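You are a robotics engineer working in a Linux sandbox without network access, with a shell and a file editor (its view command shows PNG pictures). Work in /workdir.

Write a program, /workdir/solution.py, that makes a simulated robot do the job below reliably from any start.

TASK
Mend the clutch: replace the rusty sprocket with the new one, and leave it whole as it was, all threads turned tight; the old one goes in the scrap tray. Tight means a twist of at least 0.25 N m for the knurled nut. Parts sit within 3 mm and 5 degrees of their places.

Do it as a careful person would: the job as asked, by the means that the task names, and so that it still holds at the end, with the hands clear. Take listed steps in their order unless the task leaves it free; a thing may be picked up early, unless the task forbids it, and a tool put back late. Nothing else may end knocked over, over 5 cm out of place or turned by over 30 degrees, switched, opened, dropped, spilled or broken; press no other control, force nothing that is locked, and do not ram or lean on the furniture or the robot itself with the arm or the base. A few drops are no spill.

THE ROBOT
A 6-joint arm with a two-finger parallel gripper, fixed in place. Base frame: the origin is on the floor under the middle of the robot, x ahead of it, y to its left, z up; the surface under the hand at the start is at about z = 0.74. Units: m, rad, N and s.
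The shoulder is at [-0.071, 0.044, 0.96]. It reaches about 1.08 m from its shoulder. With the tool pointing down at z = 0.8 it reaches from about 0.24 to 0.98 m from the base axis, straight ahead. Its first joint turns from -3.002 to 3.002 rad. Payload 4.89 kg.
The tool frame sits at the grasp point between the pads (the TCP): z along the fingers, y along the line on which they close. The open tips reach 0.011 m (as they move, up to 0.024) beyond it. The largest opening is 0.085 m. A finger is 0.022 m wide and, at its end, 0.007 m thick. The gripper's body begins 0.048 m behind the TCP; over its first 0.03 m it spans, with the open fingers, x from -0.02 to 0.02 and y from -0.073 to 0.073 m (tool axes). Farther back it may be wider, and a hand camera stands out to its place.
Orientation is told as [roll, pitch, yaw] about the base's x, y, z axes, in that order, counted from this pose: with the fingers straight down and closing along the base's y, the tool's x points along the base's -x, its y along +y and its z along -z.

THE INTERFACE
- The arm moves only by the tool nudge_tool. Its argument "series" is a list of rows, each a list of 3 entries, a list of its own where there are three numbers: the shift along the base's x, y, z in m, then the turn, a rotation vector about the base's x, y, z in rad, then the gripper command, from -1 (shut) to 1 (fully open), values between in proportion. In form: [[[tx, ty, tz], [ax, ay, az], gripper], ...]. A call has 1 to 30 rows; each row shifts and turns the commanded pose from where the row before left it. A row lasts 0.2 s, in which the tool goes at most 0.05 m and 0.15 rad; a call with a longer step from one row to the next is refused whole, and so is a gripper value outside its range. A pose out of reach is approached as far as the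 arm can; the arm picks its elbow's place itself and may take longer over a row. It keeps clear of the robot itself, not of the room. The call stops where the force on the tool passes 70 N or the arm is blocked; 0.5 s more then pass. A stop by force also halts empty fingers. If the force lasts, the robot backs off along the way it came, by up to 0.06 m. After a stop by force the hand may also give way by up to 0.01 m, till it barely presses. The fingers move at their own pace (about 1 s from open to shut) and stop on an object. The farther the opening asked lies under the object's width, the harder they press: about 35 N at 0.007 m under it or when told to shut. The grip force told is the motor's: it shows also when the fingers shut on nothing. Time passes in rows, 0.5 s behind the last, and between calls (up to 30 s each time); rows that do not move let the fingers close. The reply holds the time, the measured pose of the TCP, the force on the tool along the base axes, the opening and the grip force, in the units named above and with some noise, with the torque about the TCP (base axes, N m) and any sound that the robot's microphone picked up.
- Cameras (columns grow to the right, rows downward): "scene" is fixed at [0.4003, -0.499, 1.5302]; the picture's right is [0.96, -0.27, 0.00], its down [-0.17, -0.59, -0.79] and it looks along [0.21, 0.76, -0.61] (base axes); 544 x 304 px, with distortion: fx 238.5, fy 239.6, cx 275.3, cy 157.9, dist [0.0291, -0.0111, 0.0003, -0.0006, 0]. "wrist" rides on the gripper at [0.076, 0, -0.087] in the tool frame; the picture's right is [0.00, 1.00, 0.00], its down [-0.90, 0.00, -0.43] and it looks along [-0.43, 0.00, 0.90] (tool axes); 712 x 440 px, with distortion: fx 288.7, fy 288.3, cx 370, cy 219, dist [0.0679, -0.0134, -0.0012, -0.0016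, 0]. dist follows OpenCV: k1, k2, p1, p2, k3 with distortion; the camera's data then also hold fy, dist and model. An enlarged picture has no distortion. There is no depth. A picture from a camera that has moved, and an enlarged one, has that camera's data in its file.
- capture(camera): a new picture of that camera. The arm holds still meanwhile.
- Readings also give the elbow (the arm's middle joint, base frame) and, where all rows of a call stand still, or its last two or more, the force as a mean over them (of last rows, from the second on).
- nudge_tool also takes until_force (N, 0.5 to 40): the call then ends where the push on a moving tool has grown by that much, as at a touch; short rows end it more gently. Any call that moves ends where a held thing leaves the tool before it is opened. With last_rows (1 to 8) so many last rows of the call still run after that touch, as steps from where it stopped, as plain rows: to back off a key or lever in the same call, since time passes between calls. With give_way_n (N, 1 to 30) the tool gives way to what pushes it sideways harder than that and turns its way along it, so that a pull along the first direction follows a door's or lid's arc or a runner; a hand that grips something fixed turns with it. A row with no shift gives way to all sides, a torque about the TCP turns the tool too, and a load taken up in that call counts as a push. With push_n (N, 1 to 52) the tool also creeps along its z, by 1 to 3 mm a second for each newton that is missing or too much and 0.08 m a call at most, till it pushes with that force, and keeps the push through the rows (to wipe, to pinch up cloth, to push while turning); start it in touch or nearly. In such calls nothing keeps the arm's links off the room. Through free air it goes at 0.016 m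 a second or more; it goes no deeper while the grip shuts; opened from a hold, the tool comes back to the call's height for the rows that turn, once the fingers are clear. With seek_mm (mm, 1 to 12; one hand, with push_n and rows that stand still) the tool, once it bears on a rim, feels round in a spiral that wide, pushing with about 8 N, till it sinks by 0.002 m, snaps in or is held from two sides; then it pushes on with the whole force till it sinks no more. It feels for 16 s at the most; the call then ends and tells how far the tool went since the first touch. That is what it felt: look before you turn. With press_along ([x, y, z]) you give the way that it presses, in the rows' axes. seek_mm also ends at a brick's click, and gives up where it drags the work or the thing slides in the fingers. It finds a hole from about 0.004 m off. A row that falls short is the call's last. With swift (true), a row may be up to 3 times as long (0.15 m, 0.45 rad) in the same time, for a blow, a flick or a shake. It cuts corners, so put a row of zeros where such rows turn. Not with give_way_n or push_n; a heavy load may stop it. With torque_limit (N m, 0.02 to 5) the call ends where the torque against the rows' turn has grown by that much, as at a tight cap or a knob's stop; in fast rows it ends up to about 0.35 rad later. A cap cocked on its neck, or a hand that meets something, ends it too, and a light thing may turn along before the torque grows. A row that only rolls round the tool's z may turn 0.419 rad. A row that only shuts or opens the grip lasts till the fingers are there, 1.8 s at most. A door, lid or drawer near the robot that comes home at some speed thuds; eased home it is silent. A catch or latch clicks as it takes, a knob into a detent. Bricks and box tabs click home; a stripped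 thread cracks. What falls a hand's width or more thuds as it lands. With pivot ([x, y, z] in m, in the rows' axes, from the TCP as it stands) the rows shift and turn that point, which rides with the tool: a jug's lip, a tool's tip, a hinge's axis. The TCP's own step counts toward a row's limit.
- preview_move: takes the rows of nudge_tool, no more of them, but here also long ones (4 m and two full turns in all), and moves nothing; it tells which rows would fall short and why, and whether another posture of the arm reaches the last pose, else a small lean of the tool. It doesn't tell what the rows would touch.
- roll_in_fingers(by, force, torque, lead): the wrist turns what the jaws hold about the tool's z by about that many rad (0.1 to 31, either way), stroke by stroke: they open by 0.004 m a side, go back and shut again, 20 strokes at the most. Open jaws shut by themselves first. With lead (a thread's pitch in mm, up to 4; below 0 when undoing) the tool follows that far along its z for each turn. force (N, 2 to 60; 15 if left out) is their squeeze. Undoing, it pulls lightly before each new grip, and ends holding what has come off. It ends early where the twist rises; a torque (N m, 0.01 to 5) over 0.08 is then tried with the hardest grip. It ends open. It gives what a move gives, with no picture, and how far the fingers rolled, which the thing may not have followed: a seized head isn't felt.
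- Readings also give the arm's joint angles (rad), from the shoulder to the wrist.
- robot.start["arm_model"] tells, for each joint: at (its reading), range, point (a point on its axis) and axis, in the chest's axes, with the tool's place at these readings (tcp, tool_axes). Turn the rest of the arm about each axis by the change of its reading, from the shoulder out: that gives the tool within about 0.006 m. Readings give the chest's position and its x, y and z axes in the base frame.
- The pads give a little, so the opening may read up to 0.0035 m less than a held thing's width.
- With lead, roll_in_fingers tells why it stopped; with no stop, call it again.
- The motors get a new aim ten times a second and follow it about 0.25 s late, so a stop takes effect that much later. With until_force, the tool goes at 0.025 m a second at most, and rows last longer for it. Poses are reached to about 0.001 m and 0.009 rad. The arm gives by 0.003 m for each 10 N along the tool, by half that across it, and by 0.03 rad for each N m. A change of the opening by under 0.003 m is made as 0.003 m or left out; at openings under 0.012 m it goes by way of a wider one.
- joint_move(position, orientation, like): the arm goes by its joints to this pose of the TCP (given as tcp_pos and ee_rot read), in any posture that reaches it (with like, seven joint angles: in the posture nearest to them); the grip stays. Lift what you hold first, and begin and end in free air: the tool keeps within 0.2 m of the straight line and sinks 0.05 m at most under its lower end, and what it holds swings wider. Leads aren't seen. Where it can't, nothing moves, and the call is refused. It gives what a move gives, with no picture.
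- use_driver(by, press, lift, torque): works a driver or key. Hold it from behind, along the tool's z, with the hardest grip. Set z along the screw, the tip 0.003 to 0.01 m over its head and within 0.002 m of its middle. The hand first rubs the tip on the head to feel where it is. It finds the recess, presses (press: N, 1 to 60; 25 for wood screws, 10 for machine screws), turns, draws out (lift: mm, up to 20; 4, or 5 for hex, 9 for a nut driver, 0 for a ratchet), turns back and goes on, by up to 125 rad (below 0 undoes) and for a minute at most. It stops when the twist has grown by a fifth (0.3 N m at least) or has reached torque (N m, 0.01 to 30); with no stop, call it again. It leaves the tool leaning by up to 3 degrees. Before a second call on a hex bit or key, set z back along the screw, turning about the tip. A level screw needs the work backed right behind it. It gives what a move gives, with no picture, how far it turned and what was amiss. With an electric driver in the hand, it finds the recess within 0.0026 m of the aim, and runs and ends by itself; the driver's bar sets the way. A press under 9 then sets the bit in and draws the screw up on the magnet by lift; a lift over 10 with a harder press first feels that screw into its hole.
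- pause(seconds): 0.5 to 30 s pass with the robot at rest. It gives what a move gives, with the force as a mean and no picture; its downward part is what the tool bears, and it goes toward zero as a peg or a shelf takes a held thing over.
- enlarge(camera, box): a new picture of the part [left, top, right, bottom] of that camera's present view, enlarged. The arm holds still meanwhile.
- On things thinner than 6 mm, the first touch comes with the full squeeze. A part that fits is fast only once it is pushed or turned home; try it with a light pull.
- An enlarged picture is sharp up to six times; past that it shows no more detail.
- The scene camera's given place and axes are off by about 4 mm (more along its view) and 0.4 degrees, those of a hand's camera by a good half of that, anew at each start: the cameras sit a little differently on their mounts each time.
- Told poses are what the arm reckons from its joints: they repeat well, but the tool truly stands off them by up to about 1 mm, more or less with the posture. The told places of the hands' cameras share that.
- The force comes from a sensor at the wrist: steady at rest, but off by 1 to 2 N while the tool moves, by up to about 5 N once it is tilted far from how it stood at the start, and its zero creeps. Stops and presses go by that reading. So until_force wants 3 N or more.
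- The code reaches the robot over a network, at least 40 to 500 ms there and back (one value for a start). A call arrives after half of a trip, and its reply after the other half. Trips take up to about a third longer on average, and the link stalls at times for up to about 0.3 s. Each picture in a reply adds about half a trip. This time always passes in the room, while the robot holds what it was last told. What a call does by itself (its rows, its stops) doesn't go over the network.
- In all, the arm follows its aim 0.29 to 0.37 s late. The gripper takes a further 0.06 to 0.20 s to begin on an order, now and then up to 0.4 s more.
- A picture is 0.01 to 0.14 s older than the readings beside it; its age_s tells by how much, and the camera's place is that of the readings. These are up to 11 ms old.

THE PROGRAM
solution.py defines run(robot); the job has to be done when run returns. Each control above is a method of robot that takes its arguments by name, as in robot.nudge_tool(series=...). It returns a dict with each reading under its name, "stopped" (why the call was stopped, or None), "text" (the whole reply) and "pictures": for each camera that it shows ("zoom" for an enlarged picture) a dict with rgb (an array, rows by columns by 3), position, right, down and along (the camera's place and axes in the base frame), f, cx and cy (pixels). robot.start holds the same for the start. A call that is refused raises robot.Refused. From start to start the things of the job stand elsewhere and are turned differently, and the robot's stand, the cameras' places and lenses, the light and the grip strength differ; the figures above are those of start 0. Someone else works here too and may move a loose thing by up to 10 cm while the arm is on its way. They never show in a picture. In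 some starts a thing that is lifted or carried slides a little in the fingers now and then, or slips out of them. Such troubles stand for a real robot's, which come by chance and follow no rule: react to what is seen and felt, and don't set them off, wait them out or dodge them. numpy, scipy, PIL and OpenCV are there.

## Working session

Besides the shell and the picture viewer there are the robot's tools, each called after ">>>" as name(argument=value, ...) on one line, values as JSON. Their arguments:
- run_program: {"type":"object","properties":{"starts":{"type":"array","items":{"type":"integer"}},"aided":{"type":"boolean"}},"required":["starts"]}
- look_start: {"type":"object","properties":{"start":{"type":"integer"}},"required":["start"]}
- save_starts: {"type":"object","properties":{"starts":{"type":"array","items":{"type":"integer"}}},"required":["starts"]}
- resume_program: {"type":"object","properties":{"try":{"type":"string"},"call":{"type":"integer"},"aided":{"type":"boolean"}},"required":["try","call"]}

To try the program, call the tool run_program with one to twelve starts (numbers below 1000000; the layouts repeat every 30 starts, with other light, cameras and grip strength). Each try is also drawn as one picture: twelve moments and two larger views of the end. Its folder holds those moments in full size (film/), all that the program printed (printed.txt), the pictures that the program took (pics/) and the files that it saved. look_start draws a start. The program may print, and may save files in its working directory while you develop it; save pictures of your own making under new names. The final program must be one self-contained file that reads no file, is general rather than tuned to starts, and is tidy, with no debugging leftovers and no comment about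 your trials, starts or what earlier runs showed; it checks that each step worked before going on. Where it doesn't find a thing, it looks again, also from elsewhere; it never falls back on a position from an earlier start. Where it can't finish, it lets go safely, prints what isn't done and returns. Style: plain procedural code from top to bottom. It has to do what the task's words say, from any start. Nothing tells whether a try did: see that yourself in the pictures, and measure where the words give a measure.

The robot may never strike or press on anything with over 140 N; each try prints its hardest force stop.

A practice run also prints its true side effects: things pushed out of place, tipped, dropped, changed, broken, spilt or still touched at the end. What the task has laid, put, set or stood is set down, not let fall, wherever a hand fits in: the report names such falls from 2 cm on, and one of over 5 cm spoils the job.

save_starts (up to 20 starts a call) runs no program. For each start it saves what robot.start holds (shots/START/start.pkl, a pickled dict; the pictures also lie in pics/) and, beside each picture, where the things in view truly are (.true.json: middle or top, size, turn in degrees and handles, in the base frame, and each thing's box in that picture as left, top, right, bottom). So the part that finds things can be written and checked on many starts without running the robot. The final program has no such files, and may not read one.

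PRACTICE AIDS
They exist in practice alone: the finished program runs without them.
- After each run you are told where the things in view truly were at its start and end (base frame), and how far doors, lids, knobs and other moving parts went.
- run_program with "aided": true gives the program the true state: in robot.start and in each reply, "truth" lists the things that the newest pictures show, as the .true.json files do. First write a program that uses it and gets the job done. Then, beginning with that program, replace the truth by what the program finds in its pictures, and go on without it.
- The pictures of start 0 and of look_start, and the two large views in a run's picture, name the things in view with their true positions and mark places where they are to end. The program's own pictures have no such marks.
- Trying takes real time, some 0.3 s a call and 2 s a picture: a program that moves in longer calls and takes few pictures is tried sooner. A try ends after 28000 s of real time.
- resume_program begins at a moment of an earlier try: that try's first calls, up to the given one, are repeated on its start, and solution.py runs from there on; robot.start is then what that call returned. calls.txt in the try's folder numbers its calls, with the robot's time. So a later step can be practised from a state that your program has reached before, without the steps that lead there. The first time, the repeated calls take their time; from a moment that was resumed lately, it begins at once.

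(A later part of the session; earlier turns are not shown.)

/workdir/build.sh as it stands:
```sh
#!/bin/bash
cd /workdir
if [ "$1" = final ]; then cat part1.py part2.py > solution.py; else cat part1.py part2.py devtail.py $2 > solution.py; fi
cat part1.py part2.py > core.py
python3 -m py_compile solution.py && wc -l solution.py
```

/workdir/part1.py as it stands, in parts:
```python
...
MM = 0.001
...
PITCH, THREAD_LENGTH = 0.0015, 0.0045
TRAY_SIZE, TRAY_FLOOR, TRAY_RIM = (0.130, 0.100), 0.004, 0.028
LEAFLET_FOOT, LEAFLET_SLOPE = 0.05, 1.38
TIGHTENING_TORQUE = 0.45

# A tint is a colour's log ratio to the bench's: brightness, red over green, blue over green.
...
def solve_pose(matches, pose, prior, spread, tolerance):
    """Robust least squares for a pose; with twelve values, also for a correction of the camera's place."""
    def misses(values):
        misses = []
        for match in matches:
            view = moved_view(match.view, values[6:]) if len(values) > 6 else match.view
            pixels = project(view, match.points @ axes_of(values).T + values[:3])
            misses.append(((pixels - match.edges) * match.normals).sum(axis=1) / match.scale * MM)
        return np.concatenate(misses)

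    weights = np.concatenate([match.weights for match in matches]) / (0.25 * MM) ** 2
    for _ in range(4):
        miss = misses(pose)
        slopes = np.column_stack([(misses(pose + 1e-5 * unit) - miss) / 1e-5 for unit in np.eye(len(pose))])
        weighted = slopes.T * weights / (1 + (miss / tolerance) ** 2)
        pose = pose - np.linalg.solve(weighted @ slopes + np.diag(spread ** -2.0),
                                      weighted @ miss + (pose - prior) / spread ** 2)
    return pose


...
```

```bash
cd /workdir && cat devtail.py; cat drops.py | head -60; tail -32 runs/027_start18/trace.txt | cut -c1-330
```

```text
# ======== development tracing only ========
import time as _time, pickle as _pickle, traceback as _tb
np.set_printoptions(suppress=True, linewidth=220, legacy='1.25')
_S = SimpleNamespace(n=0, job=None, truth={}, fits=[], log=open('trace.txt', 'w'))
def _p(*a):
    print('#%d' % _S.n, *a, file=_S.log, flush=True)
def _mm(x): return None if x is None else np.round(np.asarray(x) * 1e3, 1)
class _Robot:
    def __init__(s, r): s.r = r; s.start = r.start; s.Refused = r.Refused
    def __getattr__(s, name):
        def call(**k):
            r = _inject(s.r, name, k) or getattr(s.r, name)(**k); _S.n += 1
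            for t in r.get('truth', []):
                if 'centre' in t: _S.truth[t['name']] = t
            heard = [l for l in r['text'].split('\n') if 'heard' in l or 'short' in l or 'hardest' in l]
            if r.get('stopped') or heard or name == 'roll_in_fingers':
                _p('  ', name[:5], _mm(r['tcp_pos']), r['ee_rot'], 'F', r['ft_force'], 'T', r['torque'], r['width'], (r['stopped'] or '')[:60].replace('stopped in ', '').replace('the force on the tool changed by as much', 'touch'), [h[:90] for h in heard] or '', r.get('fingers rolled', ''))
            return r
        return call
def _inject(robot, name, k): return None
def _wrap(name, after=None, before=None):
    f = globals()[name]
    def g(*a, **k):
        if before: before(*a, **k)
        r = f(*a, **k)
        if after: after(r, *a, **k)
        return r
    globals()[name] = g
def _tr(part, pose):
    t = _S.truth.get(part.name)
    return '' if t is None or pose is None else ('true-', _mm(middle_of(part, pose) - t['centre']), t['tilt'])
_wrap('fit_part', lambda r, view, part, guesses, span, shaft: _S.fits.append((round(r[1], 2), np.round(face_tint(view, part, r[0], _S.job.bench_colour).astype(float), 2).tolist())))
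def _m(r, job, part, guesses, span, *a):
    _p('measure', part.name[:6], 'held' if job.held else '', 'UPSIDE' if job.upside_down and r is not None else '', _mm(r), _S.fits, _tr(part, r)); _S.fits.clear()
_wrap('measure', _m)
_wrap('fit_clutch', lambda r, *a: _p('clutch', _mm(r[0]), round(r[1], 2)))
_wrap('calibrate', lambda r, job: (_p('calibrated', _mm(job.clutch), _mm(job.shaft), _mm(job.mount.position), job.bench_colour), _pickle.dump({k: v for k, v in vars(job).items() if k in ('clutch', 'shaft', 'mount', 'facing', 'bench_colour')}, open('job.pkl', 'wb'))))
_wrap('tray_in', lambda r, *a: _p('tray', _mm(r), _S.truth.get('scrap tray', {}).get('centre', '')))
_wrap('find_free_spot', lambda r, job, *a: _p('spot', _mm(r)))
_wrap('part_guesses', lambda r, view, part, *a: _p('guesses', part.name[:6], [_mm(g[:2]) for g in r]))
_wrap('clear_yaw', lambda r, job, *a: abs(r - job.facing) > 0.01 and _p('yaw', round(np.degrees(r - job.facing))))
_wrap('pick_up', lambda r, job, part, pose: _p('picked', part.name[:6], _mm(job.offset), job.now['width']))
_wrap('slide_down', lambda r, job, part: _p('slide', r, _mm(underside(job) - np.r_[job.shaft[:2], rest_height(job, part)])), lambda job, part: _p('aligned', _mm(underside(job) - job.shaft), 'offset', _mm(job.offset), job.now['ee_rot']))
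_wrap('move_part', None, lambda job, part, deliver, ok: _p('==', part.name, deliver.__name__, job.now['clock']))
_wrap('get_clear', None, lambda job: _p('get_clear', _tb.format_exc().strip().split('\n')[-1]))
_wrap('begin', lambda r, robot: setattr(_S, 'job', r))
_run = run
def run(robot):
    _run(_Robot(robot))

def _resume(robot, path):
    r = _Robot(robot)
    pic = r.capture(camera='wrist')
    r.start = dict(robot.start, pictures=pic['pictures'])
    job = begin(r)
    vars(job).update(_pickle.load(open(path, 'rb')))
    job.opening = job.last_opening = float(robot.start['width'])
    return job

def _truth(job, part):
    look(job)
    t = _S.truth.get(part.name)
    return None if t is None else (_mm((np.array(t['centre']) - job.clutch[:3]) @ about_z(job.facing)), t['tilt'])

def drop_test(job, part, rng):
    job.spot = job.spot if job.spot is not None else find_free_spot(job)
    pick_up(job, part, locate(job, part))
    ang = rng.uniform(1.6, 4.7); d = rng.uniform(0.015, 0.08)
    u = about_z(job.facing) @ heading(ang) * rng.choice([-1, 1])
    at = job.shaft + about_z(job.facing) @ heading(ang) * d
    travel(job, at - u * 0.05 * (abs(np.cos(ang)) < 0.8 or u @ heading(job.facing) > 0), job.facing)
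    g0, g1 = -1, 2 * (part.width * MM + 0.004) / FULL_OPENING - 1
    s = [float(x) for x in u * rng.uniform(0.005, 0.02)]; w = [0, 0, float(rng.uniform(-.12, .12))]
    job.now = job.robot.nudge_tool(series=[[s, w, g0]] * 1 + [[s, w, g1]] * 3)
    job.held = None; job.opening = job.last_opening = part.width * MM + 0.004
    job.now = job.robot.pause(seconds=2)
    survey(job, LOOKOUTS[0])
    _p('DROPPED', part.name, round(ang, 2), round(d, 3), _truth(job, part))
    t0 = _S.n
    move_part(job, part, lay_aside, is_laid_aside)
    _p('RECOVERED', part.name, _S.n - t0, _truth(job, part))
#168 slide True [-0.1 -0.2  0.3]
#171 measure pressu   [479.5 599.5 788.2   6.2   1.9  22.8] [(1.16, [-0.36, 0.23, -0.7]), (1.15, [-0.35, 0.23, -0.7])] ('true-', array([-0.5, -0.6, -1.3]), 0)
#171 == disc spring pack put_on_shaft 383.7
#173 measure disc s   [538.  500.7 739.    1.3   3.5  -7.5] [(1.23, [-0.97, -0.18, 0.47])] ('true-', array([-1. , -0.3, -1. ]), 0)
#176 measure disc s   [538.3 500.1 739.   -0.1   3.3  -5.5] [(1.22, [-1.03, -0.2, 0.49])] ('true-', array([-0.7, -0.9, -1. ]), 0)
#180 picked disc s [ -0.4   0.5 -24.8] 0.0401
#182 measure disc s held  [479.3 599.1 835.7   0.7  -0.6  26. ] [(1.17, [-1.14, -0.24, 0.56])] ('true-', array([-0.7, -1. , -1.3]), 0)
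#183 aligned [0.  0.1 4.5] offset [ -0.3   0.1 -24.6] [0.0, -0.002, 1.574]
#186    nudge [480.  599.4 823.8] [0.002, -0.002, 1.574] F [-0.7, 0.0, 1.3] T [0.04, -0.11, 0.03] 0.0401 row 8: touch a  
#186 slide True [ 0.3 -0.2  0.3]
#189 measure disc s   [479.8 599.4 799.    1.5   1.9  -0.5] [(1.2, [-1.18, -0.22, 0.52])] ('true-', array([-1.2, -0.7, -1. ]), 0)
#189 == knurled nut put_on_shaft 418.6
#191 measure knurle   [460.8 484.9 739.6   0.    4.1 133.1] [(1.32, [-0.88, 0.07, 0.09])] ('true-', array([-1.2, -1.1, -0.4]), 0)
#194 measure knurle   [461.1 484.6 739.8  -0.8   2.5 132.4] [(1.29, [-0.94, 0.05, 0.12])] ('true-', array([-0.9, -1.4, -0.2]), 0)
#199 picked knurle [ -0.1   0.2 -23.9] 0.0415
#201 measure knurle held  [479.3 599.4 836.6   6.4   4.7 131. ] [(1.28, [-1.14, 0.04, 0.15])] ('true-', array([-0.7, -1.7, -0.4]), 1)
#203 aligned [-0.  -0.2  4.2] offset [ -0.3   0.1 -24. ] [0.0, -0.002, 1.576]
#205    nudge [479.6 599.3 840.2] [0.0, -0.002, 1.574] F [-1.1, -0.6, 0.7] T [-0.03, -0.09, 0.02] 0.0415 row 4: touch a  
#205 slide True [-0.1 -0.2  0.8]
#208 measure knurle   [479.5 599.  815.7  -1.8   2.2 125.6] [(1.28, [-0.89, 0.04, 0.13])] ('true-', array([-0.5, -0.9, -0.3]), 0)
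#218 measure knurle   [ 479.4  600.   814.7   -3.4    3.7 3269.7] [(1.33, [-0.08, 0.06, 0.09])] ('true-', array([-0.6, -0. , -0.3]), 0)
#225 measure knurle   [ 479.6  599.7  813.7   -3.5    3.5 3273. ] [(1.33, [-0.07, 0.06, 0.09])] ('true-', array([-0.3, -0.3, -0.3]), 0)
#232 measure knurle   [ 479.7  599.8  812.9   -3.7    4.6 3275.5] [(1.3, [-0.11, 0.07, 0.09])] ('true-', array([-0.3, -0.2, -0.1]), 0)
#239 measure knurle   [ 479.4  599.7  811.6   -5.6    3.4 3278.4] [(1.31, [-0.09, 0.07, 0.09])] ('true-', array([-0.6, -0.3, -0.4]), 0)
#244    nudge [479.6 598.9 834.3] [0.003, 0.004, 1.888] F [-0.3, -0.2, 0.8] T [0.02, -0.09, -0.5] 0.0415 row 10: the torque grew by the amount asked; the   
#246 measure knurle   [ 479.4  598.8  811.3   -0.5    3.3 3252.9] [(1.27, [-1.04, 0.02, 0.16])] ('true-', array([-0.6, -1.2, -0.7]), 0)
#248    roll_ [479.7 599.4 834.5] [0.002, 0.0, 1.536] F [-0.6, 0.0, 0.6] T [0.0, -0.08, 0.02] 0.0619 the twist at the wrist rose to the torque asked for  0.0
#252 measure knurle   [ 479.4  598.8  811.3   -2.9    3.8 3223.5] [(1.23, [-1.0, 0.03, 0.14])] ('true-', array([-0.5, -1.2, -0.7]), 0)
#252 == rusty sprocket lay_in_tray 567.6
#254 measure rusty    [311.7 482.9 743.3   3.4   0.1   0.9] [(1.49, [-0.45, 0.46, -0.18])] ('true-', array([-0.3, -1.1, -0.7]), 0)
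#255 tray [ 311.4  485.3  738.9    0.     0.  2792.5] [0.308, 0.485, 0.754]
#255 get_clear NoneType: None
```

```bash
cd /workdir && for s in 16 5; do echo == $s; grep -n "" runs/027_start$s/trace.txt | tail -18 | cut -c1-250; done; echo; grep -h "torque grew" runs/027_start*/trace.txt | cut -c1-150; grep -h "roll_.*rose" runs/027_start*/trace.txt | cut -c1-190
```

```text
== 16
80:#198 aligned [ 0.3 -0.1  3.7] offset [ -0.2   0.1 -24.6] [0.0, 0.002, 1.574]
81:#200    nudge [530.1 649.8 841.4] [0.002, 0.004, 1.574] F [0.3, -0.1, 0.1] T [-0.04, 0.08, 0.0] 0.0418 row 3: touch a  
82:#200 slide True [-0.2 -0.5  0.7]
83:#203 measure knurle   [530.3 649.4 816.6  -0.6   0.2  93. ] [(1.19, [-1.28, 0.01, 0.17])] ('true-', array([ 0.3, -0.6,  0.6]), 0)
84:#213 measure knurle   [530.3 650.5 815.5  -0.6  -0.5  94.2] [(1.28, [-0.3, 0.05, 0.08])] ('true-', array([0.3, 0.5, 0.5]), 0)
85:#220 measure knurle   [530.3 650.4 814.5  -2.4  -0.1  96.4] [(1.28, [-0.33, 0.06, 0.09])] ('true-', array([0.3, 0.4, 0.5]), 0)
86:#227 measure knurle   [530.2 650.3 813.4  -2.2   0.2  93.5] [(1.27, [-0.35, 0.06, 0.09])] ('true-', array([0.2, 0.3, 0.4]), 0)
87:#234 measure knurle   [530.1 650.4 812.4  -3.5   0.2  88. ] [(1.26, [-0.22, 0.06, 0.09])] ('true-', array([0.1, 0.4, 0.4]), 0)
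88:#239    nudge [530.3 649.5 836.4] [0.003, 0.0, 1.92] F [0.2, -0.7, 0.5] T [0.11, 0.05, -0.48] 0.0418 row 10: the torque grew by the amount asked; the   
89:#241 measure knurle   [530.2 649.3 812.    1.4  -0.2  99.1] [(1.25, [-1.3, 0.02, 0.15])] ('true-', array([ 0.2, -0.7, -0. ]), 0)
90:#243    roll_ [530.4 650.  835.5] [-0.002, -0.002, -0.169] F [0.4, -0.6, -0.4] T [0.08, 0.04, 0.0] 0.0619   1.501
91:#244    roll_ [530.4 651.4 835.1] [0.0, 0.0, -1.732] F [0.6, -0.2, 0.7] T [0.02, 0.09, 0.0] 0.0623   1.501
92:#245    roll_ [531.1 649.6 836. ] [-0.005, 0.0, -0.709] F [0.5, -0.1, -0.3] T [0.03, 0.06, 0.0] 0.0626 the twist at the wrist rose to the torque asked for  0.977
93:#249 measure knurle   [530.2 649.9 812.1   1.8  -0.1  73.4] [(1.2, [-1.24, 0.02, 0.16])] ('true-', array([ 0.2, -0.1,  0.1]), 0)
94:#249 == rusty sprocket lay_in_tray 627.6
95:#251 measure rusty    [373.7 542.8 744.    4.5   0.    0.1] [(1.45, [-0.62, 0.47, -0.18])] ('true-', array([-0.3, -0.2, -0. ]), 0)
96:#252 tray [377.2 539.1 739.6   0.    0.   87.3] [0.378, 0.538, 0.754]
97:#252 get_clear NoneType: None
== 5
89:#230 picked knurle [  0.1  -0.5 -24.3] 0.042
90:#232 measure knurle held  [480.8 600.5 836.5   6.6  -5.9  65.7] [(1.1, [-1.27, 0.05, 0.13])] ('true-', array([-0.2,  0.4, -0.5]), 1)
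91:#233 aligned [ 0.1 -0.1  4.2] offset [  0.5   0.  -24.6] [0.003, 0.001, 1.58]
92:#235    nudge [480.3 599.6 840.5] [0.005, 0.001, 1.581] F [-0.8, 0.7, 0.5] T [0.03, 0.07, 0.02] 0.042 row 4: touch a  
93:#235 slide True [-0.1  0.2 -0.3]
94:#238 measure knurle   [479.9 599.9 816.   -7.2   1.8  67.7] [(1.1, [-1.13, 0.03, 0.12])] ('true-', array([-0.1, -0. , -0. ]), 0)
95:#249 measure knurle   [480.3 599.8 814.8   4.6  -0.6  72.3] [(1.25, [-0.25, 0.07, 0.08])] ('true-', array([ 0.3, -0.2, -0.2]), 0)
96:#256 measure knurle   [480.3 599.6 813.9   2.1   0.4  81.8] [(1.24, [-0.31, 0.06, 0.09])] ('true-', array([ 0.3, -0.4, -0.1]), 0)
97:#263 measure knurle   [480.  599.5 812.6   1.6   0.3  88. ] [(1.22, [-0.24, 0.06, 0.09])] ('true-', array([ 0. , -0.6, -0.4]), 0)
98:#270 measure knurle   [480.2 599.7 811.9   1.9   1.5  89.5] [(1.19, [-0.26, 0.05, 0.1])] ('true-', array([ 0.2, -0.3, -0.1]), 0)
99:#275    nudge [480.1 600.  835.4] [0.003, 0.002, 1.899] F [-0.9, -0.8, 2.7] T [0.03, -0.01, -0.21] 0.0417 row 10: the torque grew by the amount asked; the   
100:#277 measure knurle   [479.9 600.1 811.5  -6.2   0.  167.5] [(1.12, [-1.12, 0.05, 0.13])] ('true-', array([-0.1,  0.1, -0.5]), 0)
101:#279    roll_ [480.1 599.8 835.5] [0.002, 0.002, 1.4] F [0.4, -0.1, 0.5] T [0.02, 0.05, 0.0] 0.0615 the twist at the wrist rose to the torque asked for  0.0
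102:#283 measure knurle   [480.  599.9 811.8  -7.6   1.5  24.8] [(1.08, [-1.12, 0.04, 0.13])] ('true-', array([ 0. , -0.1, -0.2]), 0)
103:#283 == rusty sprocket lay_in_tray 681.1
104:#285 measure rusty    [249.2 522.4 743.6  -4.7  -2.    0.2] [(1.2, [-0.6, 0.49, -0.19])] ('true-', array([ 0.2,  0.4, -0.4]), 0)
105:#286 tray [252.3 521.9 739.7   0.    0.  523.6] [0.254, 0.519, 0.754]
106:#286 get_clear NoneType: None

#264    nudge [578.7 601.3 835. ] [-0.004, 0.003, 1.866] F [-0.8, -0.1, 1.4] T [0.14, -0.35, -0.19] 0.0414 row 9: the torque grew by the amount asked;
#244    nudge [479.5 649.9 834.9] [0.002, 0.002, 1.913] F [-0.3, 0.6, -0.5] T [-0.09, -0.11, -0.52] 0.0416 row 10: the torque grew by the amount asked
#271    nudge [ 600.1 -480.   834.1] [0.0, 0.002, 0.34] F [0.0, -0.7, -0.4] T [-0.19, -0.06, -0.54] 0.0417 row 10: the torque grew by the amount asked
#259    nudge [480.5 599.4 836.1] [0.002, 0.0, 1.922] F [0.2, 0.0, -0.4] T [-0.01, -0.02, -0.48] 0.0416 row 10: the torque grew by the amount asked; t
#239    nudge [530.3 649.5 836.4] [0.003, 0.0, 1.92] F [0.2, -0.7, 0.5] T [0.11, 0.05, -0.48] 0.0418 row 10: the torque grew by the amount asked; the 
#322    nudge [380.2 700.1 835.3] [0.002, 0.002, 2.063] F [-1.3, 0.0, 0.5] T [0.03, -0.17, -0.4] 0.0416 row 10: the torque grew by the amount asked; t
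#244    nudge [479.6 598.9 834.3] [0.003, 0.004, 1.888] F [-0.3, -0.2, 0.8] T [0.02, -0.09, -0.5] 0.0415 row 10: the torque grew by the amount asked; 
#264    nudge [380.2 599.9 837. ] [0.0, -0.002, 2.021] F [0.0, -0.2, 0.1] T [0.2, -0.21, -0.14] 0.0415 row 10: the torque grew by the amount asked; th
#245    nudge [530.2 599.9 836.7] [0.002, 0.003, 1.871] F [-0.7, 0.2, 1.9] T [-0.1, 0.04, -0.13] 0.0417 row 10: the torque grew by the amount asked; t
#275    nudge [480.1 600.  835.4] [0.003, 0.002, 1.899] F [-0.9, -0.8, 2.7] T [0.03, -0.01, -0.21] 0.0417 row 10: the torque grew by the amount asked;
#288    nudge [429.1 600.5 836.3] [0.002, -0.002, 1.941] F [0.5, 2.2, 0.2] T [-0.12, 0.15, -0.27] 0.0415 row 10: the torque grew by the amount asked; 
#254    nudge [480.  599.3 835.8] [0.007, -0.002, 1.913] F [0.3, 0.1, 0.5] T [0.0, 0.0, -0.47] 0.0416 row 10: the torque grew by the amount asked; the
#268    roll_ [578.8 601.2 835.2] [0.002, -0.003, 1.356] F [-0.5, -0.5, 0.2] T [0.08, -0.06, -0.01] 0.0622 the twist at the wrist rose to the torque asked for  0.14
#248    roll_ [479.5 650.3 834.9] [0.0, 0.0, 1.546] F [-0.4, 0.1, -0.1] T [0.0, -0.03, 0.03] 0.0619 the twist at the wrist rose to the torque asked for  0.0
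#275    roll_ [ 600.3 -480.1  835.9] [0.0, 0.0, -0.339] F [0.3, -0.2, -0.5] T [0.01, 0.05, 0.0] 0.0627 the twist at the wrist rose to the torque asked for  0.244
#263    roll_ [480.2 599.4 836.2] [0.002, 0.0, 1.534] F [1.0, 0.3, -0.5] T [-0.04, 0.14, 0.01] 0.062 the twist at the wrist rose to the torque asked for  0.698
#245    roll_ [531.1 649.6 836. ] [-0.005, 0.0, -0.709] F [0.5, -0.1, -0.3] T [0.03, 0.06, 0.0] 0.0626 the twist at the wrist rose to the torque asked for  0.977
#326    roll_ [380.1 700.2 835.4] [0.002, 0.002, 1.407] F [-0.5, -0.2, 0.8] T [0.03, -0.07, -0.01] 0.0621 the twist at the wrist rose to the torque asked for  0.14
#248    roll_ [479.7 599.4 834.5] [0.002, 0.0, 1.536] F [-0.6, 0.0, 0.6] T [0.0, -0.08, 0.02] 0.0619 the twist at the wrist rose to the torque asked for  0.0
#268    roll_ [380.4 600.1 836. ] [0.0, -0.002, 1.173] F [-0.2, 0.2, 1.3] T [-0.04, -0.01, 0.0] 0.0628 the twist at the wrist rose to the torque asked for  0.157
#249    roll_ [530.5 600.  835.9] [0.0, 0.004, 1.288] F [-0.6, -0.4, 0.5] T [0.04, -0.07, -0.01] 0.0627 the twist at the wrist rose to the torque asked for  0.157
#279    roll_ [480.1 599.8 835.5] [0.002, 0.002, 1.4] F [0.4, -0.1, 0.5] T [0.02, 0.05, 0.0] 0.0615 the twist at the wrist rose to the torque asked for  0.0
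#292    roll_ [429.2 599.9 835.6] [0.002, -0.002, 1.454] F [-0.1, 0.6, 0.2] T [-0.09, -0.02, 0.0] 0.0619 the twist at the wrist rose to the torque asked for  0.0
#258    roll_ [480.  600.4 835.4] [0.0, 0.0, 1.194] F [0.1, -0.2, 0.1] T [0.02, 0.0, 0.0] 0.0619 the twist at the wrist rose to the torque asked for  0.332
```

```bash
cd /workdir && cat > solution.py <<'E'
import numpy as np
def run(robot):
    r = robot.nudge_tool(series=[[[0,0,0],[0,0,0],0.3]]*3)
    print('open', r['torque'], r['width'], r['ee_rot'])
    r = robot.nudge_tool(series=[[[0,0,0],[0,0,0],-1]])
    r = robot.nudge_tool(series=[[[0,0,0],[0,0,0],-1]]*3)
    print('shut', r['torque'], r['width'], r['gripper_force'])
    out=[]
    for i in range(24):
        r = robot.nudge_tool(series=[[[0,0,0],[0,0,-0.02],-1]])
        out.append((round(r['ee_rot'][2],3), r['torque'][2]))
    print(out)
    r = robot.nudge_tool(series=[[[0,0,0],[0,0,0],0.3]])
    for t in (0.45,0.4,0.35,0.35,0.3):
        r = robot.roll_in_fingers(by=1.5, force=30, torque=t, lead=1.5)
        print(t, r['stopped'], r.get('fingers rolled'), r['ee_rot'], r['clock'])
E
```

```text
(no output)
```

>>> resume_program(try="028_start23", call=276)

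```text
start 23: the program ran to its end; ended at 670 s after 33 calls; force stops 0; side effects: none; picture: runs/029_start23/film.png
truly, at the start (base frame, m): new sprocket middle [0.67, 0.57, 0.764], turned 0.0 degrees; pressure plate middle [0.48, 0.6, 0.794], turned 0.0 degrees; disc spring pack middle [0.48, 0.6, 0.806], turned 0.0 degrees; knurled nut middle [0.48, 0.6, 0.819], turned 0.0 degrees; rusty sprocket middle [0.48, 0.6, 0.785], turned 0.0 degrees; scrap tray top [0.333, 0.538, 0.744], turned -30.0 degrees; scrap tray middle [0.333, 0.538, 0.754], turned -30.0 degrees
truly, at the end (base frame, m): new sprocket middle [0.48, 0.6, 0.785], turned 0.0 degrees; pressure plate middle [0.48, 0.6, 0.795], turned 0.0 degrees; disc spring pack middle [0.48, 0.6, 0.806], turned 0.0 degrees; knurled nut middle [0.48, 0.6, 0.819], turned 137.0 degrees; rusty sprocket middle [0.33, 0.541, 0.748], turned -10.0 degrees; scrap tray top [0.333, 0.538, 0.744], turned -30.0 degrees; scrap tray middle [0.333, 0.538, 0.754], turned -30.0 degrees; leaflet middle [0.361, 0.844, 0.873], turned 1.0 degrees
open [-0.02, -0.03, -0.01] 0.0552 [0.0, 0.004, 1.572]
shut [0.01, 0.28, 0.07] 0.0416 30.6
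[(1.571, 0.45), (1.55, 0.49), (1.525, 0.41), (1.502, 0.38), (1.487, 0.36), (1.461, 0.31), (1.445, 0.32), (1.419, 0.3), (1.4, 0.25), (1.379, 0.16), (1.356, 0.15), (1.337, 0.2), (1.316, 0.23), (1.298, 0.27), (1.283, 0.34), (1.264, 0.42), (1.243, 0.49), (1.229, 0.55), (1.204, 0.41), (1.18, 0.37), (1.166, 0.36), (1.14, 0.33), (1.122, 0.3), (1.097, 0.26)]
0.45 the twist at the wrist rose to the torque asked for 0.0 [0.0, 0.0, 0.959] 610.2
0.4 the twist at the wrist rose to the torque asked for 0.122 [-0.002, 0.0, 0.581] 624.6
0.35 None 1.501 [-0.002, 0.002, -1.08] 643.5
0.35 the twist at the wrist rose to the torque asked for 0.0 [-0.002, 0.002, -1.257] 657.4
0.3 the twist at the wrist rose to the torque asked for 0.0 [0.0, 0.002, -1.278] 670.5
```

```bash
cd /workdir && cat > solution.py <<'E'
import numpy as np
def run(robot):
    r = robot.nudge_tool(series=[[[0,0,0],[0,0,0],0.3]]*3)
    print('open', r['torque'], r['width'], r['ee_rot'], r['tcp_pos'])
    r = robot.nudge_tool(series=[[[0,0,0],[0,0,0],-1]])
    r = robot.nudge_tool(series=[[[0,0,0],[0,0,0],-1]]*3)
    print('shut', r['torque'], r['width'], r['gripper_force'])
    out=[]
    for i in range(40):
        r = robot.nudge_tool(series=[[[0,0,0],[0,0,0.004 if i<20 else 0.015],-1]])
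        out.append((round(r['ee_rot'][2],3), r['torque'][2]))
    print(out)
    r = robot.nudge_tool(series=[[[0,0,0],[0,0,0],0.3]])
E
```

```text
(no output)
```

>>> resume_program(try="028_start23", call=279)

```text
start 23: the program ran to its end; ended at 674 s after 44 calls; force stops 0; side effects: none; picture: runs/030_start23/film.png
truly, at the start (base frame, m): new sprocket middle [0.67, 0.57, 0.764], turned 0.0 degrees; pressure plate middle [0.48, 0.6, 0.794], turned 0.0 degrees; disc spring pack middle [0.48, 0.6, 0.806], turned 0.0 degrees; knurled nut middle [0.48, 0.6, 0.819], turned 0.0 degrees; rusty sprocket middle [0.48, 0.6, 0.785], turned 0.0 degrees; scrap tray top [0.333, 0.538, 0.744], turned -30.0 degrees; scrap tray middle [0.333, 0.538, 0.754], turned -30.0 degrees
truly, at the end (base frame, m): new sprocket middle [0.48, 0.6, 0.785], turned 0.0 degrees; pressure plate middle [0.48, 0.6, 0.795], turned 0.0 degrees; disc spring pack middle [0.48, 0.6, 0.806], turned 0.0 degrees; knurled nut middle [0.48, 0.6, 0.819], turned 153.0 degrees; rusty sprocket middle [0.33, 0.541, 0.748], turned -10.0 degrees; scrap tray top [0.333, 0.538, 0.744], turned -30.0 degrees; scrap tray middle [0.333, 0.538, 0.754], turned -30.0 degrees; leaflet middle [0.361, 0.844, 0.873], turned 1.0 degrees
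open [-0.02, -0.03, -0.03] 0.0548 [-0.002, 0.004, -0.646] [0.4802, 0.5998, 0.8358]
shut [-0.06, 0.01, -0.08] 0.0416 30.3
[(-0.644, 0.02), (-0.643, 0.0), (-0.639, -0.16), (-0.636, -0.05), (-0.632, -0.2), (-0.628, -0.17), (-0.625, -0.25), (-0.622, -0.24), (-0.618, -0.22), (-0.614, -0.07), (-0.611, -0.33), (-0.607, -0.31), (-0.604, -0.17), (-0.602, -0.2), (-0.599, -0.29), (-0.592, -0.42), (-0.588, -0.2), (-0.585, -0.29), (-0.583, -0.28), (-0.578, -0.45), (-0.562, -0.48), (-0.55, -0.56), (-0.536, -0.5), (-0.522, -0.43), (-0.505, -0.31), (-0.487, -0.37), (-0.468, -0.25), (-0.457, -0.2), (-0.436, -0.17), (-0.423, -0.15), (-0.408, -0.1), (-0.393, -0.12), (-0.373, -0.14), (-0.36, -0.14), (-0.342, -0.08), (-0.327, -0.09), (-0.314, -0.09), (-0.297, -0.09), (-0.283, -0.09), (-0.267, -0.08)]
```

>>> resume_program(try="028_start20", call=261)

```text
start 20: the program ran to its end; ended at 673 s after 44 calls; force stops 0; side effects: none; picture: runs/031_start20/film.png
truly, at the start (base frame, m): new sprocket middle [0.77, 0.57, 0.764], turned 0.0 degrees; pressure plate middle [0.58, 0.6, 0.794], turned 0.0 degrees; disc spring pack middle [0.58, 0.6, 0.806], turned 0.0 degrees; knurled nut middle [0.58, 0.6, 0.819], turned 0.0 degrees; rusty sprocket middle [0.58, 0.6, 0.785], turned 0.0 degrees; scrap tray top [0.43, 0.614, 0.744], turned 23.0 degrees
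truly, at the end (base frame, m): new sprocket middle [0.58, 0.6, 0.785], turned 0.0 degrees; pressure plate middle [0.58, 0.6, 0.795], turned 0.0 degrees; disc spring pack middle [0.58, 0.599, 0.806], turned 0.0 degrees; knurled nut middle [0.58, 0.6, 0.819], turned 159.0 degrees; rusty sprocket middle [0.43, 0.61, 0.748], turned 5.0 degrees; scrap tray top [0.43, 0.614, 0.744], turned 23.0 degrees; scrap tray middle [0.43, 0.614, 0.754], turned 23.0 degrees; leaflet middle [0.569, 0.841, 0.873], turned 12.0 degrees
open [0.07, -0.01, 0.01] 0.0559 [0.002, 0.0, 1.33] [0.5797, 0.6001, 0.8362]
shut [0.08, -0.09, -0.1] 0.0415 37.5
[(1.335, 0.0), (1.339, -0.12), (1.342, -0.13), (1.346, -0.21), (1.349, -0.18), (1.353, -0.23), (1.356, 0.0), (1.359, -0.09), (1.363, -0.24), (1.367, -0.11), (1.37, -0.11), (1.374, -0.25), (1.377, -0.13), (1.379, -0.33), (1.382, -0.25), (1.388, -0.42), (1.393, -0.26), (1.395, -0.29), (1.398, -0.17), (1.402, -0.45), (1.417, -0.47), (1.428, -0.55), (1.438, -0.56), (1.463, -0.44), (1.48, -0.43), (1.489, -0.41), (1.511, -0.27), (1.524, -0.27), (1.544, -0.21), (1.559, -0.12), (1.575, -0.11), (1.589, -0.13), (1.603, -0.12), (1.618, -0.1), (1.634, -0.08), (1.65, -0.05), (1.667, -0.05), (1.683, -0.04), (1.702, -0.02), (1.712, -0.02)]
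```

>>> resume_program(try="028_start21", call=257)

```text
start 21: the program ran to its end; ended at 591 s after 44 calls; force stops 0; side effects: none; picture: runs/032_start21/film.png
truly, at the start (base frame, m): new sprocket middle [0.67, 0.57, 0.764], turned 0.0 degrees; pressure plate middle [0.48, 0.6, 0.794], turned 0.0 degrees; knurled nut middle [0.48, 0.6, 0.819], turned 0.0 degrees; scrap tray top [0.247, 0.608, 0.744], turned 27.0 degrees
truly, at the end (base frame, m): new sprocket middle [0.48, 0.6, 0.785], turned -3.0 degrees; pressure plate middle [0.48, 0.6, 0.795], turned 0.0 degrees; disc spring pack middle [0.48, 0.6, 0.806], turned 0.0 degrees; knurled nut middle [0.48, 0.6, 0.819], turned 158.0 degrees; rusty sprocket middle [0.249, 0.609, 0.748], turned 61.0 degrees; scrap tray top [0.247, 0.608, 0.744], turned 27.0 degrees; scrap tray middle [0.247, 0.608, 0.754], turned 27.0 degrees; leaflet middle [0.394, 0.902, 0.873], turned 12.0 degrees
open [0.12, -0.05, 0.01] 0.0547 [0.002, 0.0, 1.295] [0.4805, 0.6001, 0.836]
shut [0.12, 0.22, 0.09] 0.0415 26.9
[(1.3, -0.04), (1.304, -0.23), (1.307, -0.23), (1.311, -0.27), (1.312, -0.04), (1.316, -0.13), (1.319, -0.2), (1.323, -0.22), (1.326, -0.14), (1.33, -0.31), (1.335, -0.39), (1.337, -0.38), (1.339, -0.22), (1.344, -0.41), (1.346, -0.32), (1.352, -0.42), (1.354, -0.39), (1.36, -0.44), (1.363, -0.34), (1.366, -0.45), (1.381, -0.45), (1.396, -0.41), (1.416, -0.34), (1.433, -0.3), (1.445, -0.18), (1.462, -0.22), (1.478, -0.16), (1.49, -0.16), (1.508, -0.13), (1.524, -0.1), (1.539, -0.04), (1.553, -0.08), (1.571, -0.03), (1.588, -0.04), (1.604, -0.03), (1.621, -0.03), (1.63, -0.03), (1.646, -0.04), (1.663, -0.03), (1.679, -0.04)]
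```

```bash
cd /workdir && python3 - <<'E'
p=open('part1.py').read()
old="LEAFLET_FOOT, LEAFLET_SLOPE = 0.05, 1.38\nTIGHTENING_TORQUE = 0.45\n"
new=("LEAFLET_FOOT, LEAFLET_SLOPE = 0.05, 1.38\n\n"
     "# The pads of a weak grip slip on the knurl, so each further go asks for less; all are well over tight.\n"
     "TIGHTENING_TORQUES = (0.45, 0.43, 0.41, 0.39, 0.37, 0.35, 0.35, 0.35)\n")
assert old in p
open('part1.py','w').write(p.replace(old,new))
q=open('part2.py').read()
old="""    for _ in range(4):
        job.now = job.robot.roll_in_fingers(by=1.5, force=30, torque=TIGHTENING_TORQUE, lead=PITCH / MM)
"""
new="""    for torque in TIGHTENING_TORQUES:
        job.now = job.robot.roll_in_fingers(by=1.5, force=30, torque=torque, lead=PITCH / MM)
"""
assert old in q
open('part2.py','w').write(q.replace(old,new))
E
./build.sh final && diff final_candidate_1.py solution.py; cp solution.py final_candidate_2.py
```

```text
1218 solution.py
29c29,31
< TIGHTENING_TORQUE = 0.45
---
> 
> # The pads of a weak grip slip on the knurl, so each further go asks for less; all are well over tight.
> TIGHTENING_TORQUES = (0.45, 0.43, 0.41, 0.39, 0.37, 0.35, 0.35, 0.35)
1152,1153c1154,1155
<     for _ in range(4):
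<         job.now = job.robot.roll_in_fingers(by=1.5, force=30, torque=TIGHTENING_TORQUE, lead=PITCH / MM)
---
>     for torque in TIGHTENING_TORQUES:
>         job.now = job.robot.roll_in_fingers(by=1.5, force=30, torque=torque, lead=PITCH / MM)
```

>>> run_program(starts=[25,26,27,28,29], aided=false)

```text
start 25: the program ran to its end; ended at 615 s after 280 calls; force stops 0; side effects: none; picture: runs/033_start25/film.png
truly, at the start (base frame, m): new sprocket middle [0.67, 0.57, 0.764], turned 0.0 degrees; pressure plate middle [0.48, 0.6, 0.794], turned 0.0 degrees; disc spring pack middle [0.48, 0.6, 0.806], turned 0.0 degrees; knurled nut middle [0.48, 0.6, 0.819], turned 0.0 degrees; rusty sprocket middle [0.48, 0.6, 0.785], turned 0.0 degrees; scrap tray top [0.463, 0.445, 0.744], turned -77.0 degrees; scrap tray middle [0.463, 0.445, 0.754], turned -77.0 degrees; leaflet middle [0.455, 0.852, 0.873], turned 13.0 degrees
truly, at the end (base frame, m): new sprocket middle [0.481, 0.6, 0.785], turned 0.0 degrees; pressure plate middle [0.48, 0.6, 0.795], turned 0.0 degrees; disc spring pack middle [0.48, 0.599, 0.806], turned 0.0 degrees; knurled nut middle [0.48, 0.6, 0.819], turned 138.0 degrees; rusty sprocket middle [0.462, 0.447, 0.748], turned -45.0 degrees; scrap tray top [0.463, 0.445, 0.744], turned -77.0 degrees; scrap tray middle [0.463, 0.445, 0.754], turned -77.0 degrees; leaflet middle [0.455, 0.852, 0.873], turned 13.0 degrees
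Trying again: the disc spring pack is no longer where it was.
The clutch is mended.

start 26: the program ran to its end; ended at 610 s after 267 calls; force stops 0; side effects: none; picture: runs/033_start26/film.png
truly, at the start (base frame, m): new sprocket middle [0.67, 0.57, 0.764], turned 0.0 degrees; pressure plate middle [0.48, 0.6, 0.794], turned 0.0 degrees; disc spring pack middle [0.48, 0.6, 0.806], turned 0.0 degrees; knurled nut middle [0.48, 0.6, 0.819], turned 0.0 degrees; rusty sprocket middle [0.48, 0.6, 0.785], turned 0.0 degrees; scrap tray top [0.324, 0.698, 0.744], turned -16.0 degrees
truly, at the end (base frame, m): new sprocket middle [0.48, 0.6, 0.785], turned 0.0 degrees; pressure plate middle [0.48, 0.6, 0.795], turned 0.0 degrees; disc spring pack middle [0.48, 0.6, 0.806], turned 0.0 degrees; knurled nut middle [0.48, 0.6, 0.819], turned 136.0 degrees; rusty sprocket middle [0.324, 0.696, 0.748], turned 0.0 degrees; scrap tray top [0.324, 0.698, 0.744], turned -16.0 degrees; scrap tray middle [0.324, 0.698, 0.754], turned -16.0 degrees
The clutch is mended.

start 27: the program ran to its end; ended at 608 s after 269 calls; force stops 0; side effects: none; picture: runs/033_start27/film.png
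truly, at the start (base frame, m): new sprocket middle [0.62, 0.62, 0.764], turned 0.0 degrees; pressure plate middle [0.43, 0.65, 0.794], turned 0.0 degrees; disc spring pack middle [0.43, 0.65, 0.806], turned 0.0 degrees; knurled nut middle [0.43, 0.65, 0.819], turned 0.0 degrees; rusty sprocket middle [0.43, 0.65, 0.785], turned 0.0 degrees; scrap tray top [0.148, 0.606, 0.744], turned -22.0 degrees
truly, at the end (base frame, m): new sprocket middle [0.43, 0.65, 0.785], turned 0.0 degrees; pressure plate middle [0.43, 0.65, 0.795], turned 0.0 degrees; disc spring pack middle [0.43, 0.65, 0.806], turned 0.0 degrees; knurled nut middle [0.43, 0.65, 0.819], turned 133.0 degrees; rusty sprocket middle [0.148, 0.602, 0.748], turned 5.0 degrees; scrap tray top [0.148, 0.606, 0.744], turned -22.0 degrees; scrap tray middle [0.148, 0.606, 0.754], turned -22.0 degrees
The clutch is mended.

start 28: the program ran to its end; ended at 579 s after 270 calls; force stops 0; side effects: none; picture: runs/033_start28/film.png
truly, at the start (base frame, m): new sprocket middle [0.72, 0.62, 0.764], turned 0.0 degrees; pressure plate middle [0.53, 0.65, 0.794], turned 0.0 degrees; disc spring pack middle [0.53, 0.65, 0.806], turned 0.0 degrees; knurled nut middle [0.53, 0.65, 0.819], turned 0.0 degrees; rusty sprocket middle [0.53, 0.65, 0.785], turned 0.0 degrees; scrap tray top [0.346, 0.53, 0.744], turned -31.0 degrees
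truly, at the end (base frame, m): new sprocket middle [0.53, 0.65, 0.785], turned 0.0 degrees; pressure plate middle [0.53, 0.65, 0.795], turned 0.0 degrees; disc spring pack middle [0.53, 0.649, 0.806], turned 0.0 degrees; knurled nut middle [0.53, 0.65, 0.819], turned 135.0 degrees; rusty sprocket middle [0.344, 0.53, 0.748], turned -10.0 degrees; scrap tray top [0.346, 0.53, 0.744], turned -31.0 degrees; scrap tray middle [0.346, 0.53, 0.754], turned -31.0 degrees
The clutch is mended.

start 29: the program ran to its end; ended at 610 s after 270 calls; force stops 0; side effects: none; picture: runs/033_start29/film.png
truly, at the start (base frame, m): new sprocket middle [0.57, -0.67, 0.764], turned -90.0 degrees; pressure plate middle [0.6, -0.48, 0.794], turned -90.0 degrees; disc spring pack middle [0.6, -0.48, 0.806], turned -90.0 degrees; knurled nut middle [0.6, -0.48, 0.819], turned -90.0 degrees; rusty sprocket middle [0.6, -0.48, 0.785], turned -90.0 degrees; scrap tray top [0.523, -0.297, 0.744], turned -92.0 degrees
truly, at the end (base frame, m): new sprocket middle [0.6, -0.48, 0.785], turned -90.0 degrees; pressure plate middle [0.6, -0.48, 0.795], turned -90.0 degrees; disc spring pack middle [0.6, -0.48, 0.806], turned -82.0 degrees; knurled nut middle [0.6, -0.48, 0.819], turned 47.0 degrees; rusty sprocket middle [0.519, -0.294, 0.748], turned -96.0 degrees; scrap tray top [0.523, -0.297, 0.744], turned -92.0 degrees; scrap tray middle [0.523, -0.297, 0.754], turned -92.0 degrees
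Trying again: the disc spring pack slipped out of the fingers.
The clutch is mended.
```

View /workdir/runs/033_start29/film.png

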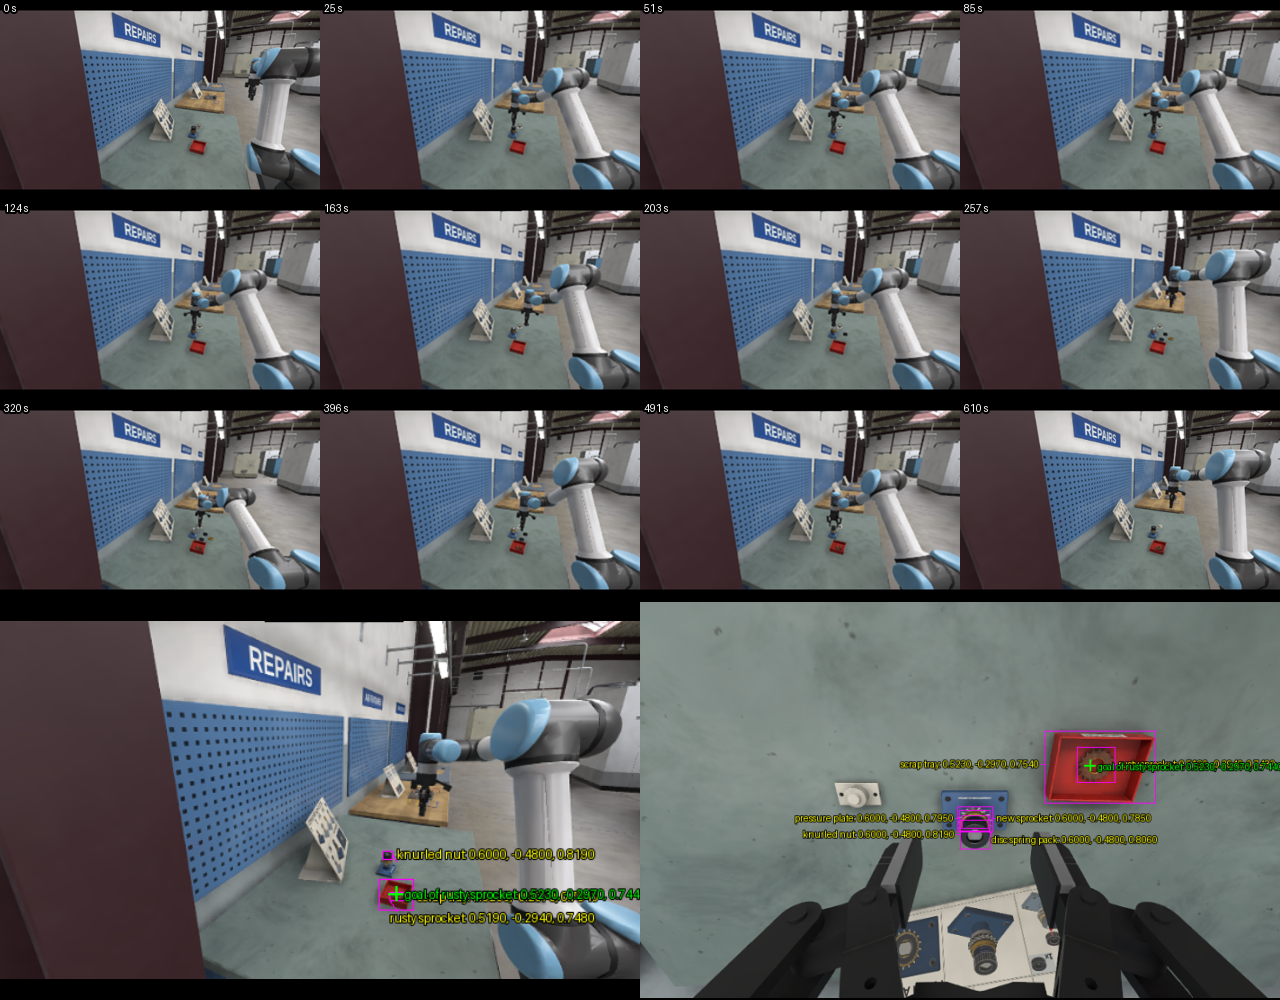

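>>> run_program(starts=[301,456,723,1215,2040], aided=false)

```text
start 301: the program ran to its end; ended at 569 s after 271 calls; force stops 0; side effects: none; picture: runs/034_start301/film.png
truly, at the start (base frame, m): new sprocket middle [0.77, 0.57, 0.764], turned 0.0 degrees; pressure plate middle [0.58, 0.6, 0.794], turned 0.0 degrees; disc spring pack middle [0.58, 0.6, 0.806], turned 0.0 degrees; knurled nut middle [0.58, 0.6, 0.819], turned 0.0 degrees; rusty sprocket middle [0.58, 0.6, 0.785], turned 0.0 degrees; scrap tray top [0.43, 0.462, 0.744], turned 36.0 degrees; scrap tray middle [0.43, 0.462, 0.754], turned 36.0 degrees
truly, at the end (base frame, m): new sprocket middle [0.58, 0.6, 0.785], turned 0.0 degrees; pressure plate middle [0.58, 0.6, 0.795], turned 0.0 degrees; disc spring pack middle [0.58, 0.6, 0.806], turned 0.0 degrees; knurled nut middle [0.58, 0.6, 0.819], turned 143.0 degrees; rusty sprocket middle [0.424, 0.463, 0.748], turned 10.0 degrees; scrap tray top [0.43, 0.462, 0.744], turned 36.0 degrees; scrap tray middle [0.43, 0.462, 0.754], turned 36.0 degrees; leaflet middle [0.503, 0.782, 0.873], turned -5.0 degrees
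The clutch is mended.

start 456: the program ran to its end; ended at 599 s after 274 calls; force stops 0; side effects: none; picture: runs/034_start456/film.png
truly, at the start (base frame, m): new sprocket middle [0.57, -0.67, 0.764], turned -90.0 degrees; pressure plate middle [0.6, -0.48, 0.794], turned -90.0 degrees; disc spring pack middle [0.6, -0.48, 0.806], turned -90.0 degrees; knurled nut middle [0.6, -0.48, 0.819], turned -90.0 degrees; rusty sprocket middle [0.6, -0.48, 0.785], turned -90.0 degrees; scrap tray top [0.547, -0.251, 0.744], turned -111.0 degrees; scrap tray middle [0.547, -0.251, 0.754], turned -111.0 degrees; leaflet middle [0.757, -0.54, 0.873], turned -86.0 degrees
truly, at the end (base frame, m): new sprocket middle [0.6, -0.48, 0.785], turned -90.0 degrees; pressure plate middle [0.6, -0.48, 0.795], turned -90.0 degrees; disc spring pack middle [0.6, -0.48, 0.806], turned -90.0 degrees; knurled nut middle [0.6, -0.48, 0.819], turned -62.0 degrees; rusty sprocket middle [0.546, -0.255, 0.748], turned -100.0 degrees; scrap tray top [0.547, -0.251, 0.744], turned -111.0 degrees; leaflet middle [0.757, -0.54, 0.873], turned -86.0 degrees; scrap tray middle [0.547, -0.251, 0.754], turned -111.0 degrees
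The clutch is mended.

start 723: the program ran to its end; ended at 652 s after 272 calls; force stops 0; side effects: none; picture: runs/034_start723/film.png
truly, at the start (base frame, m): new sprocket middle [0.42, 0.72, 0.764], turned 0.0 degrees; pressure plate middle [0.23, 0.75, 0.794], turned 0.0 degrees; disc spring pack middle [0.23, 0.75, 0.806], turned 0.0 degrees; knurled nut middle [0.23, 0.75, 0.819], turned 0.0 degrees; rusty sprocket middle [0.23, 0.75, 0.785], turned 0.0 degrees; scrap tray top [0.008, 0.631, 0.744], turned -31.0 degrees; scrap tray middle [0.008, 0.631, 0.754], turned -31.0 degrees
truly, at the end (base frame, m): new sprocket middle [0.23, 0.75, 0.785], turned 0.0 degrees; pressure plate middle [0.23, 0.75, 0.795], turned 0.0 degrees; disc spring pack middle [0.23, 0.75, 0.806], turned 0.0 degrees; knurled nut middle [0.23, 0.75, 0.819], turned 121.0 degrees; rusty sprocket middle [0.012, 0.631, 0.748], turned -10.0 degrees; scrap tray top [0.008, 0.631, 0.744], turned -31.0 degrees; scrap tray middle [0.008, 0.631, 0.754], turned -31.0 degrees
The clutch is mended.

start 1215: the program ran to its end; ended at 546 s after 256 calls; force stops 0; side effects: none; picture: runs/034_start1215/film.png
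truly, at the start (base frame, m): new sprocket middle [0.071, -0.877, 0.764], turned -135.0 degrees; pressure plate middle [0.226, -0.764, 0.794], turned -135.0 degrees; disc spring pack middle [0.226, -0.764, 0.806], turned -135.0 degrees; knurled nut middle [0.226, -0.764, 0.819], turned -135.0 degrees; rusty sprocket middle [0.226, -0.764, 0.785], turned -135.0 degrees; scrap tray top [0.29, -0.505, 0.744], turned -140.0 degrees; scrap tray middle [0.29, -0.505, 0.754], turned -140.0 degrees
truly, at the end (base frame, m): new sprocket middle [0.226, -0.764, 0.785], turned -135.0 degrees; pressure plate middle [0.226, -0.764, 0.795], turned -135.0 degrees; disc spring pack middle [0.226, -0.763, 0.806], turned -135.0 degrees; knurled nut middle [0.226, -0.764, 0.819], turned -6.0 degrees; rusty sprocket middle [0.292, -0.505, 0.748], turned -135.0 degrees; scrap tray top [0.29, -0.505, 0.744], turned -140.0 degrees; scrap tray middle [0.29, -0.505, 0.754], turned -140.0 degrees
The clutch is mended.

start 2040: the program ran to its end; ended at 588 s after 278 calls; force stops 0; side effects: none; picture: runs/034_start2040/film.png
truly, at the start (base frame, m): new sprocket middle [0.62, 0.57, 0.764], turned 0.0 degrees; pressure plate middle [0.43, 0.6, 0.794], turned 0.0 degrees; disc spring pack middle [0.43, 0.6, 0.806], turned 0.0 degrees; knurled nut middle [0.43, 0.6, 0.819], turned 0.0 degrees; rusty sprocket middle [0.43, 0.6, 0.785], turned 0.0 degrees; scrap tray top [0.276, 0.563, 0.744], turned 3.0 degrees; scrap tray middle [0.276, 0.563, 0.754], turned 3.0 degrees
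truly, at the end (base frame, m): new sprocket middle [0.43, 0.6, 0.785], turned 0.0 degrees; pressure plate middle [0.43, 0.6, 0.795], turned 0.0 degrees; disc spring pack middle [0.43, 0.6, 0.806], turned 0.0 degrees; knurled nut middle [0.43, 0.6, 0.819], turned 133.0 degrees; rusty sprocket middle [0.271, 0.567, 0.748], turned -10.0 degrees; scrap tray top [0.276, 0.563, 0.744], turned 3.0 degrees; scrap tray middle [0.276, 0.563, 0.754], turned 3.0 degrees
Trying again: the pressure plate is no longer where it was.
The clutch is mended.
```

```bash
cd /workdir && for d in runs/033_start* runs/034_start*; do echo "$d: $(grep roll_in $d/calls.txt | cut -d' ' -f1 | tr '\n' ' ')"; done; cmp solution.py final_candidate_2.py && cat > solution.py <<'E'
def run(robot):
    r = robot.nudge_tool(series=[[[0,0,0],[0,0,0],0.3]]*3)
    print('open', r['torque'], r['width'], r['ee_rot'], r['tcp_pos'])
    r = robot.nudge_tool(series=[[[0,0,0],[0,0,0],-1]])
    r = robot.nudge_tool(series=[[[0,0,0],[0,0,0],-1]]*3)
    out=[]
    for i in range(34):
        r = robot.nudge_tool(series=[[[0,0,0],[0,0,0.004 if i<20 else 0.015],-1]])
        out.append(r['torque'][2])
    print(out)
    r = robot.nudge_tool(series=[[[0,0,0],[0,0,0],0.3]])
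E
```

```text
runs/033_start25: 32 271 
runs/033_start26: 30 256 257 258 
runs/033_start27: 28 260 
runs/033_start28: 32 261 
runs/033_start29: 28 261 
runs/034_start1215: 28 247 
runs/034_start2040: 30 269 
runs/034_start301: 29 262 
runs/034_start456: 32 266 
runs/034_start723: 29 263 
```

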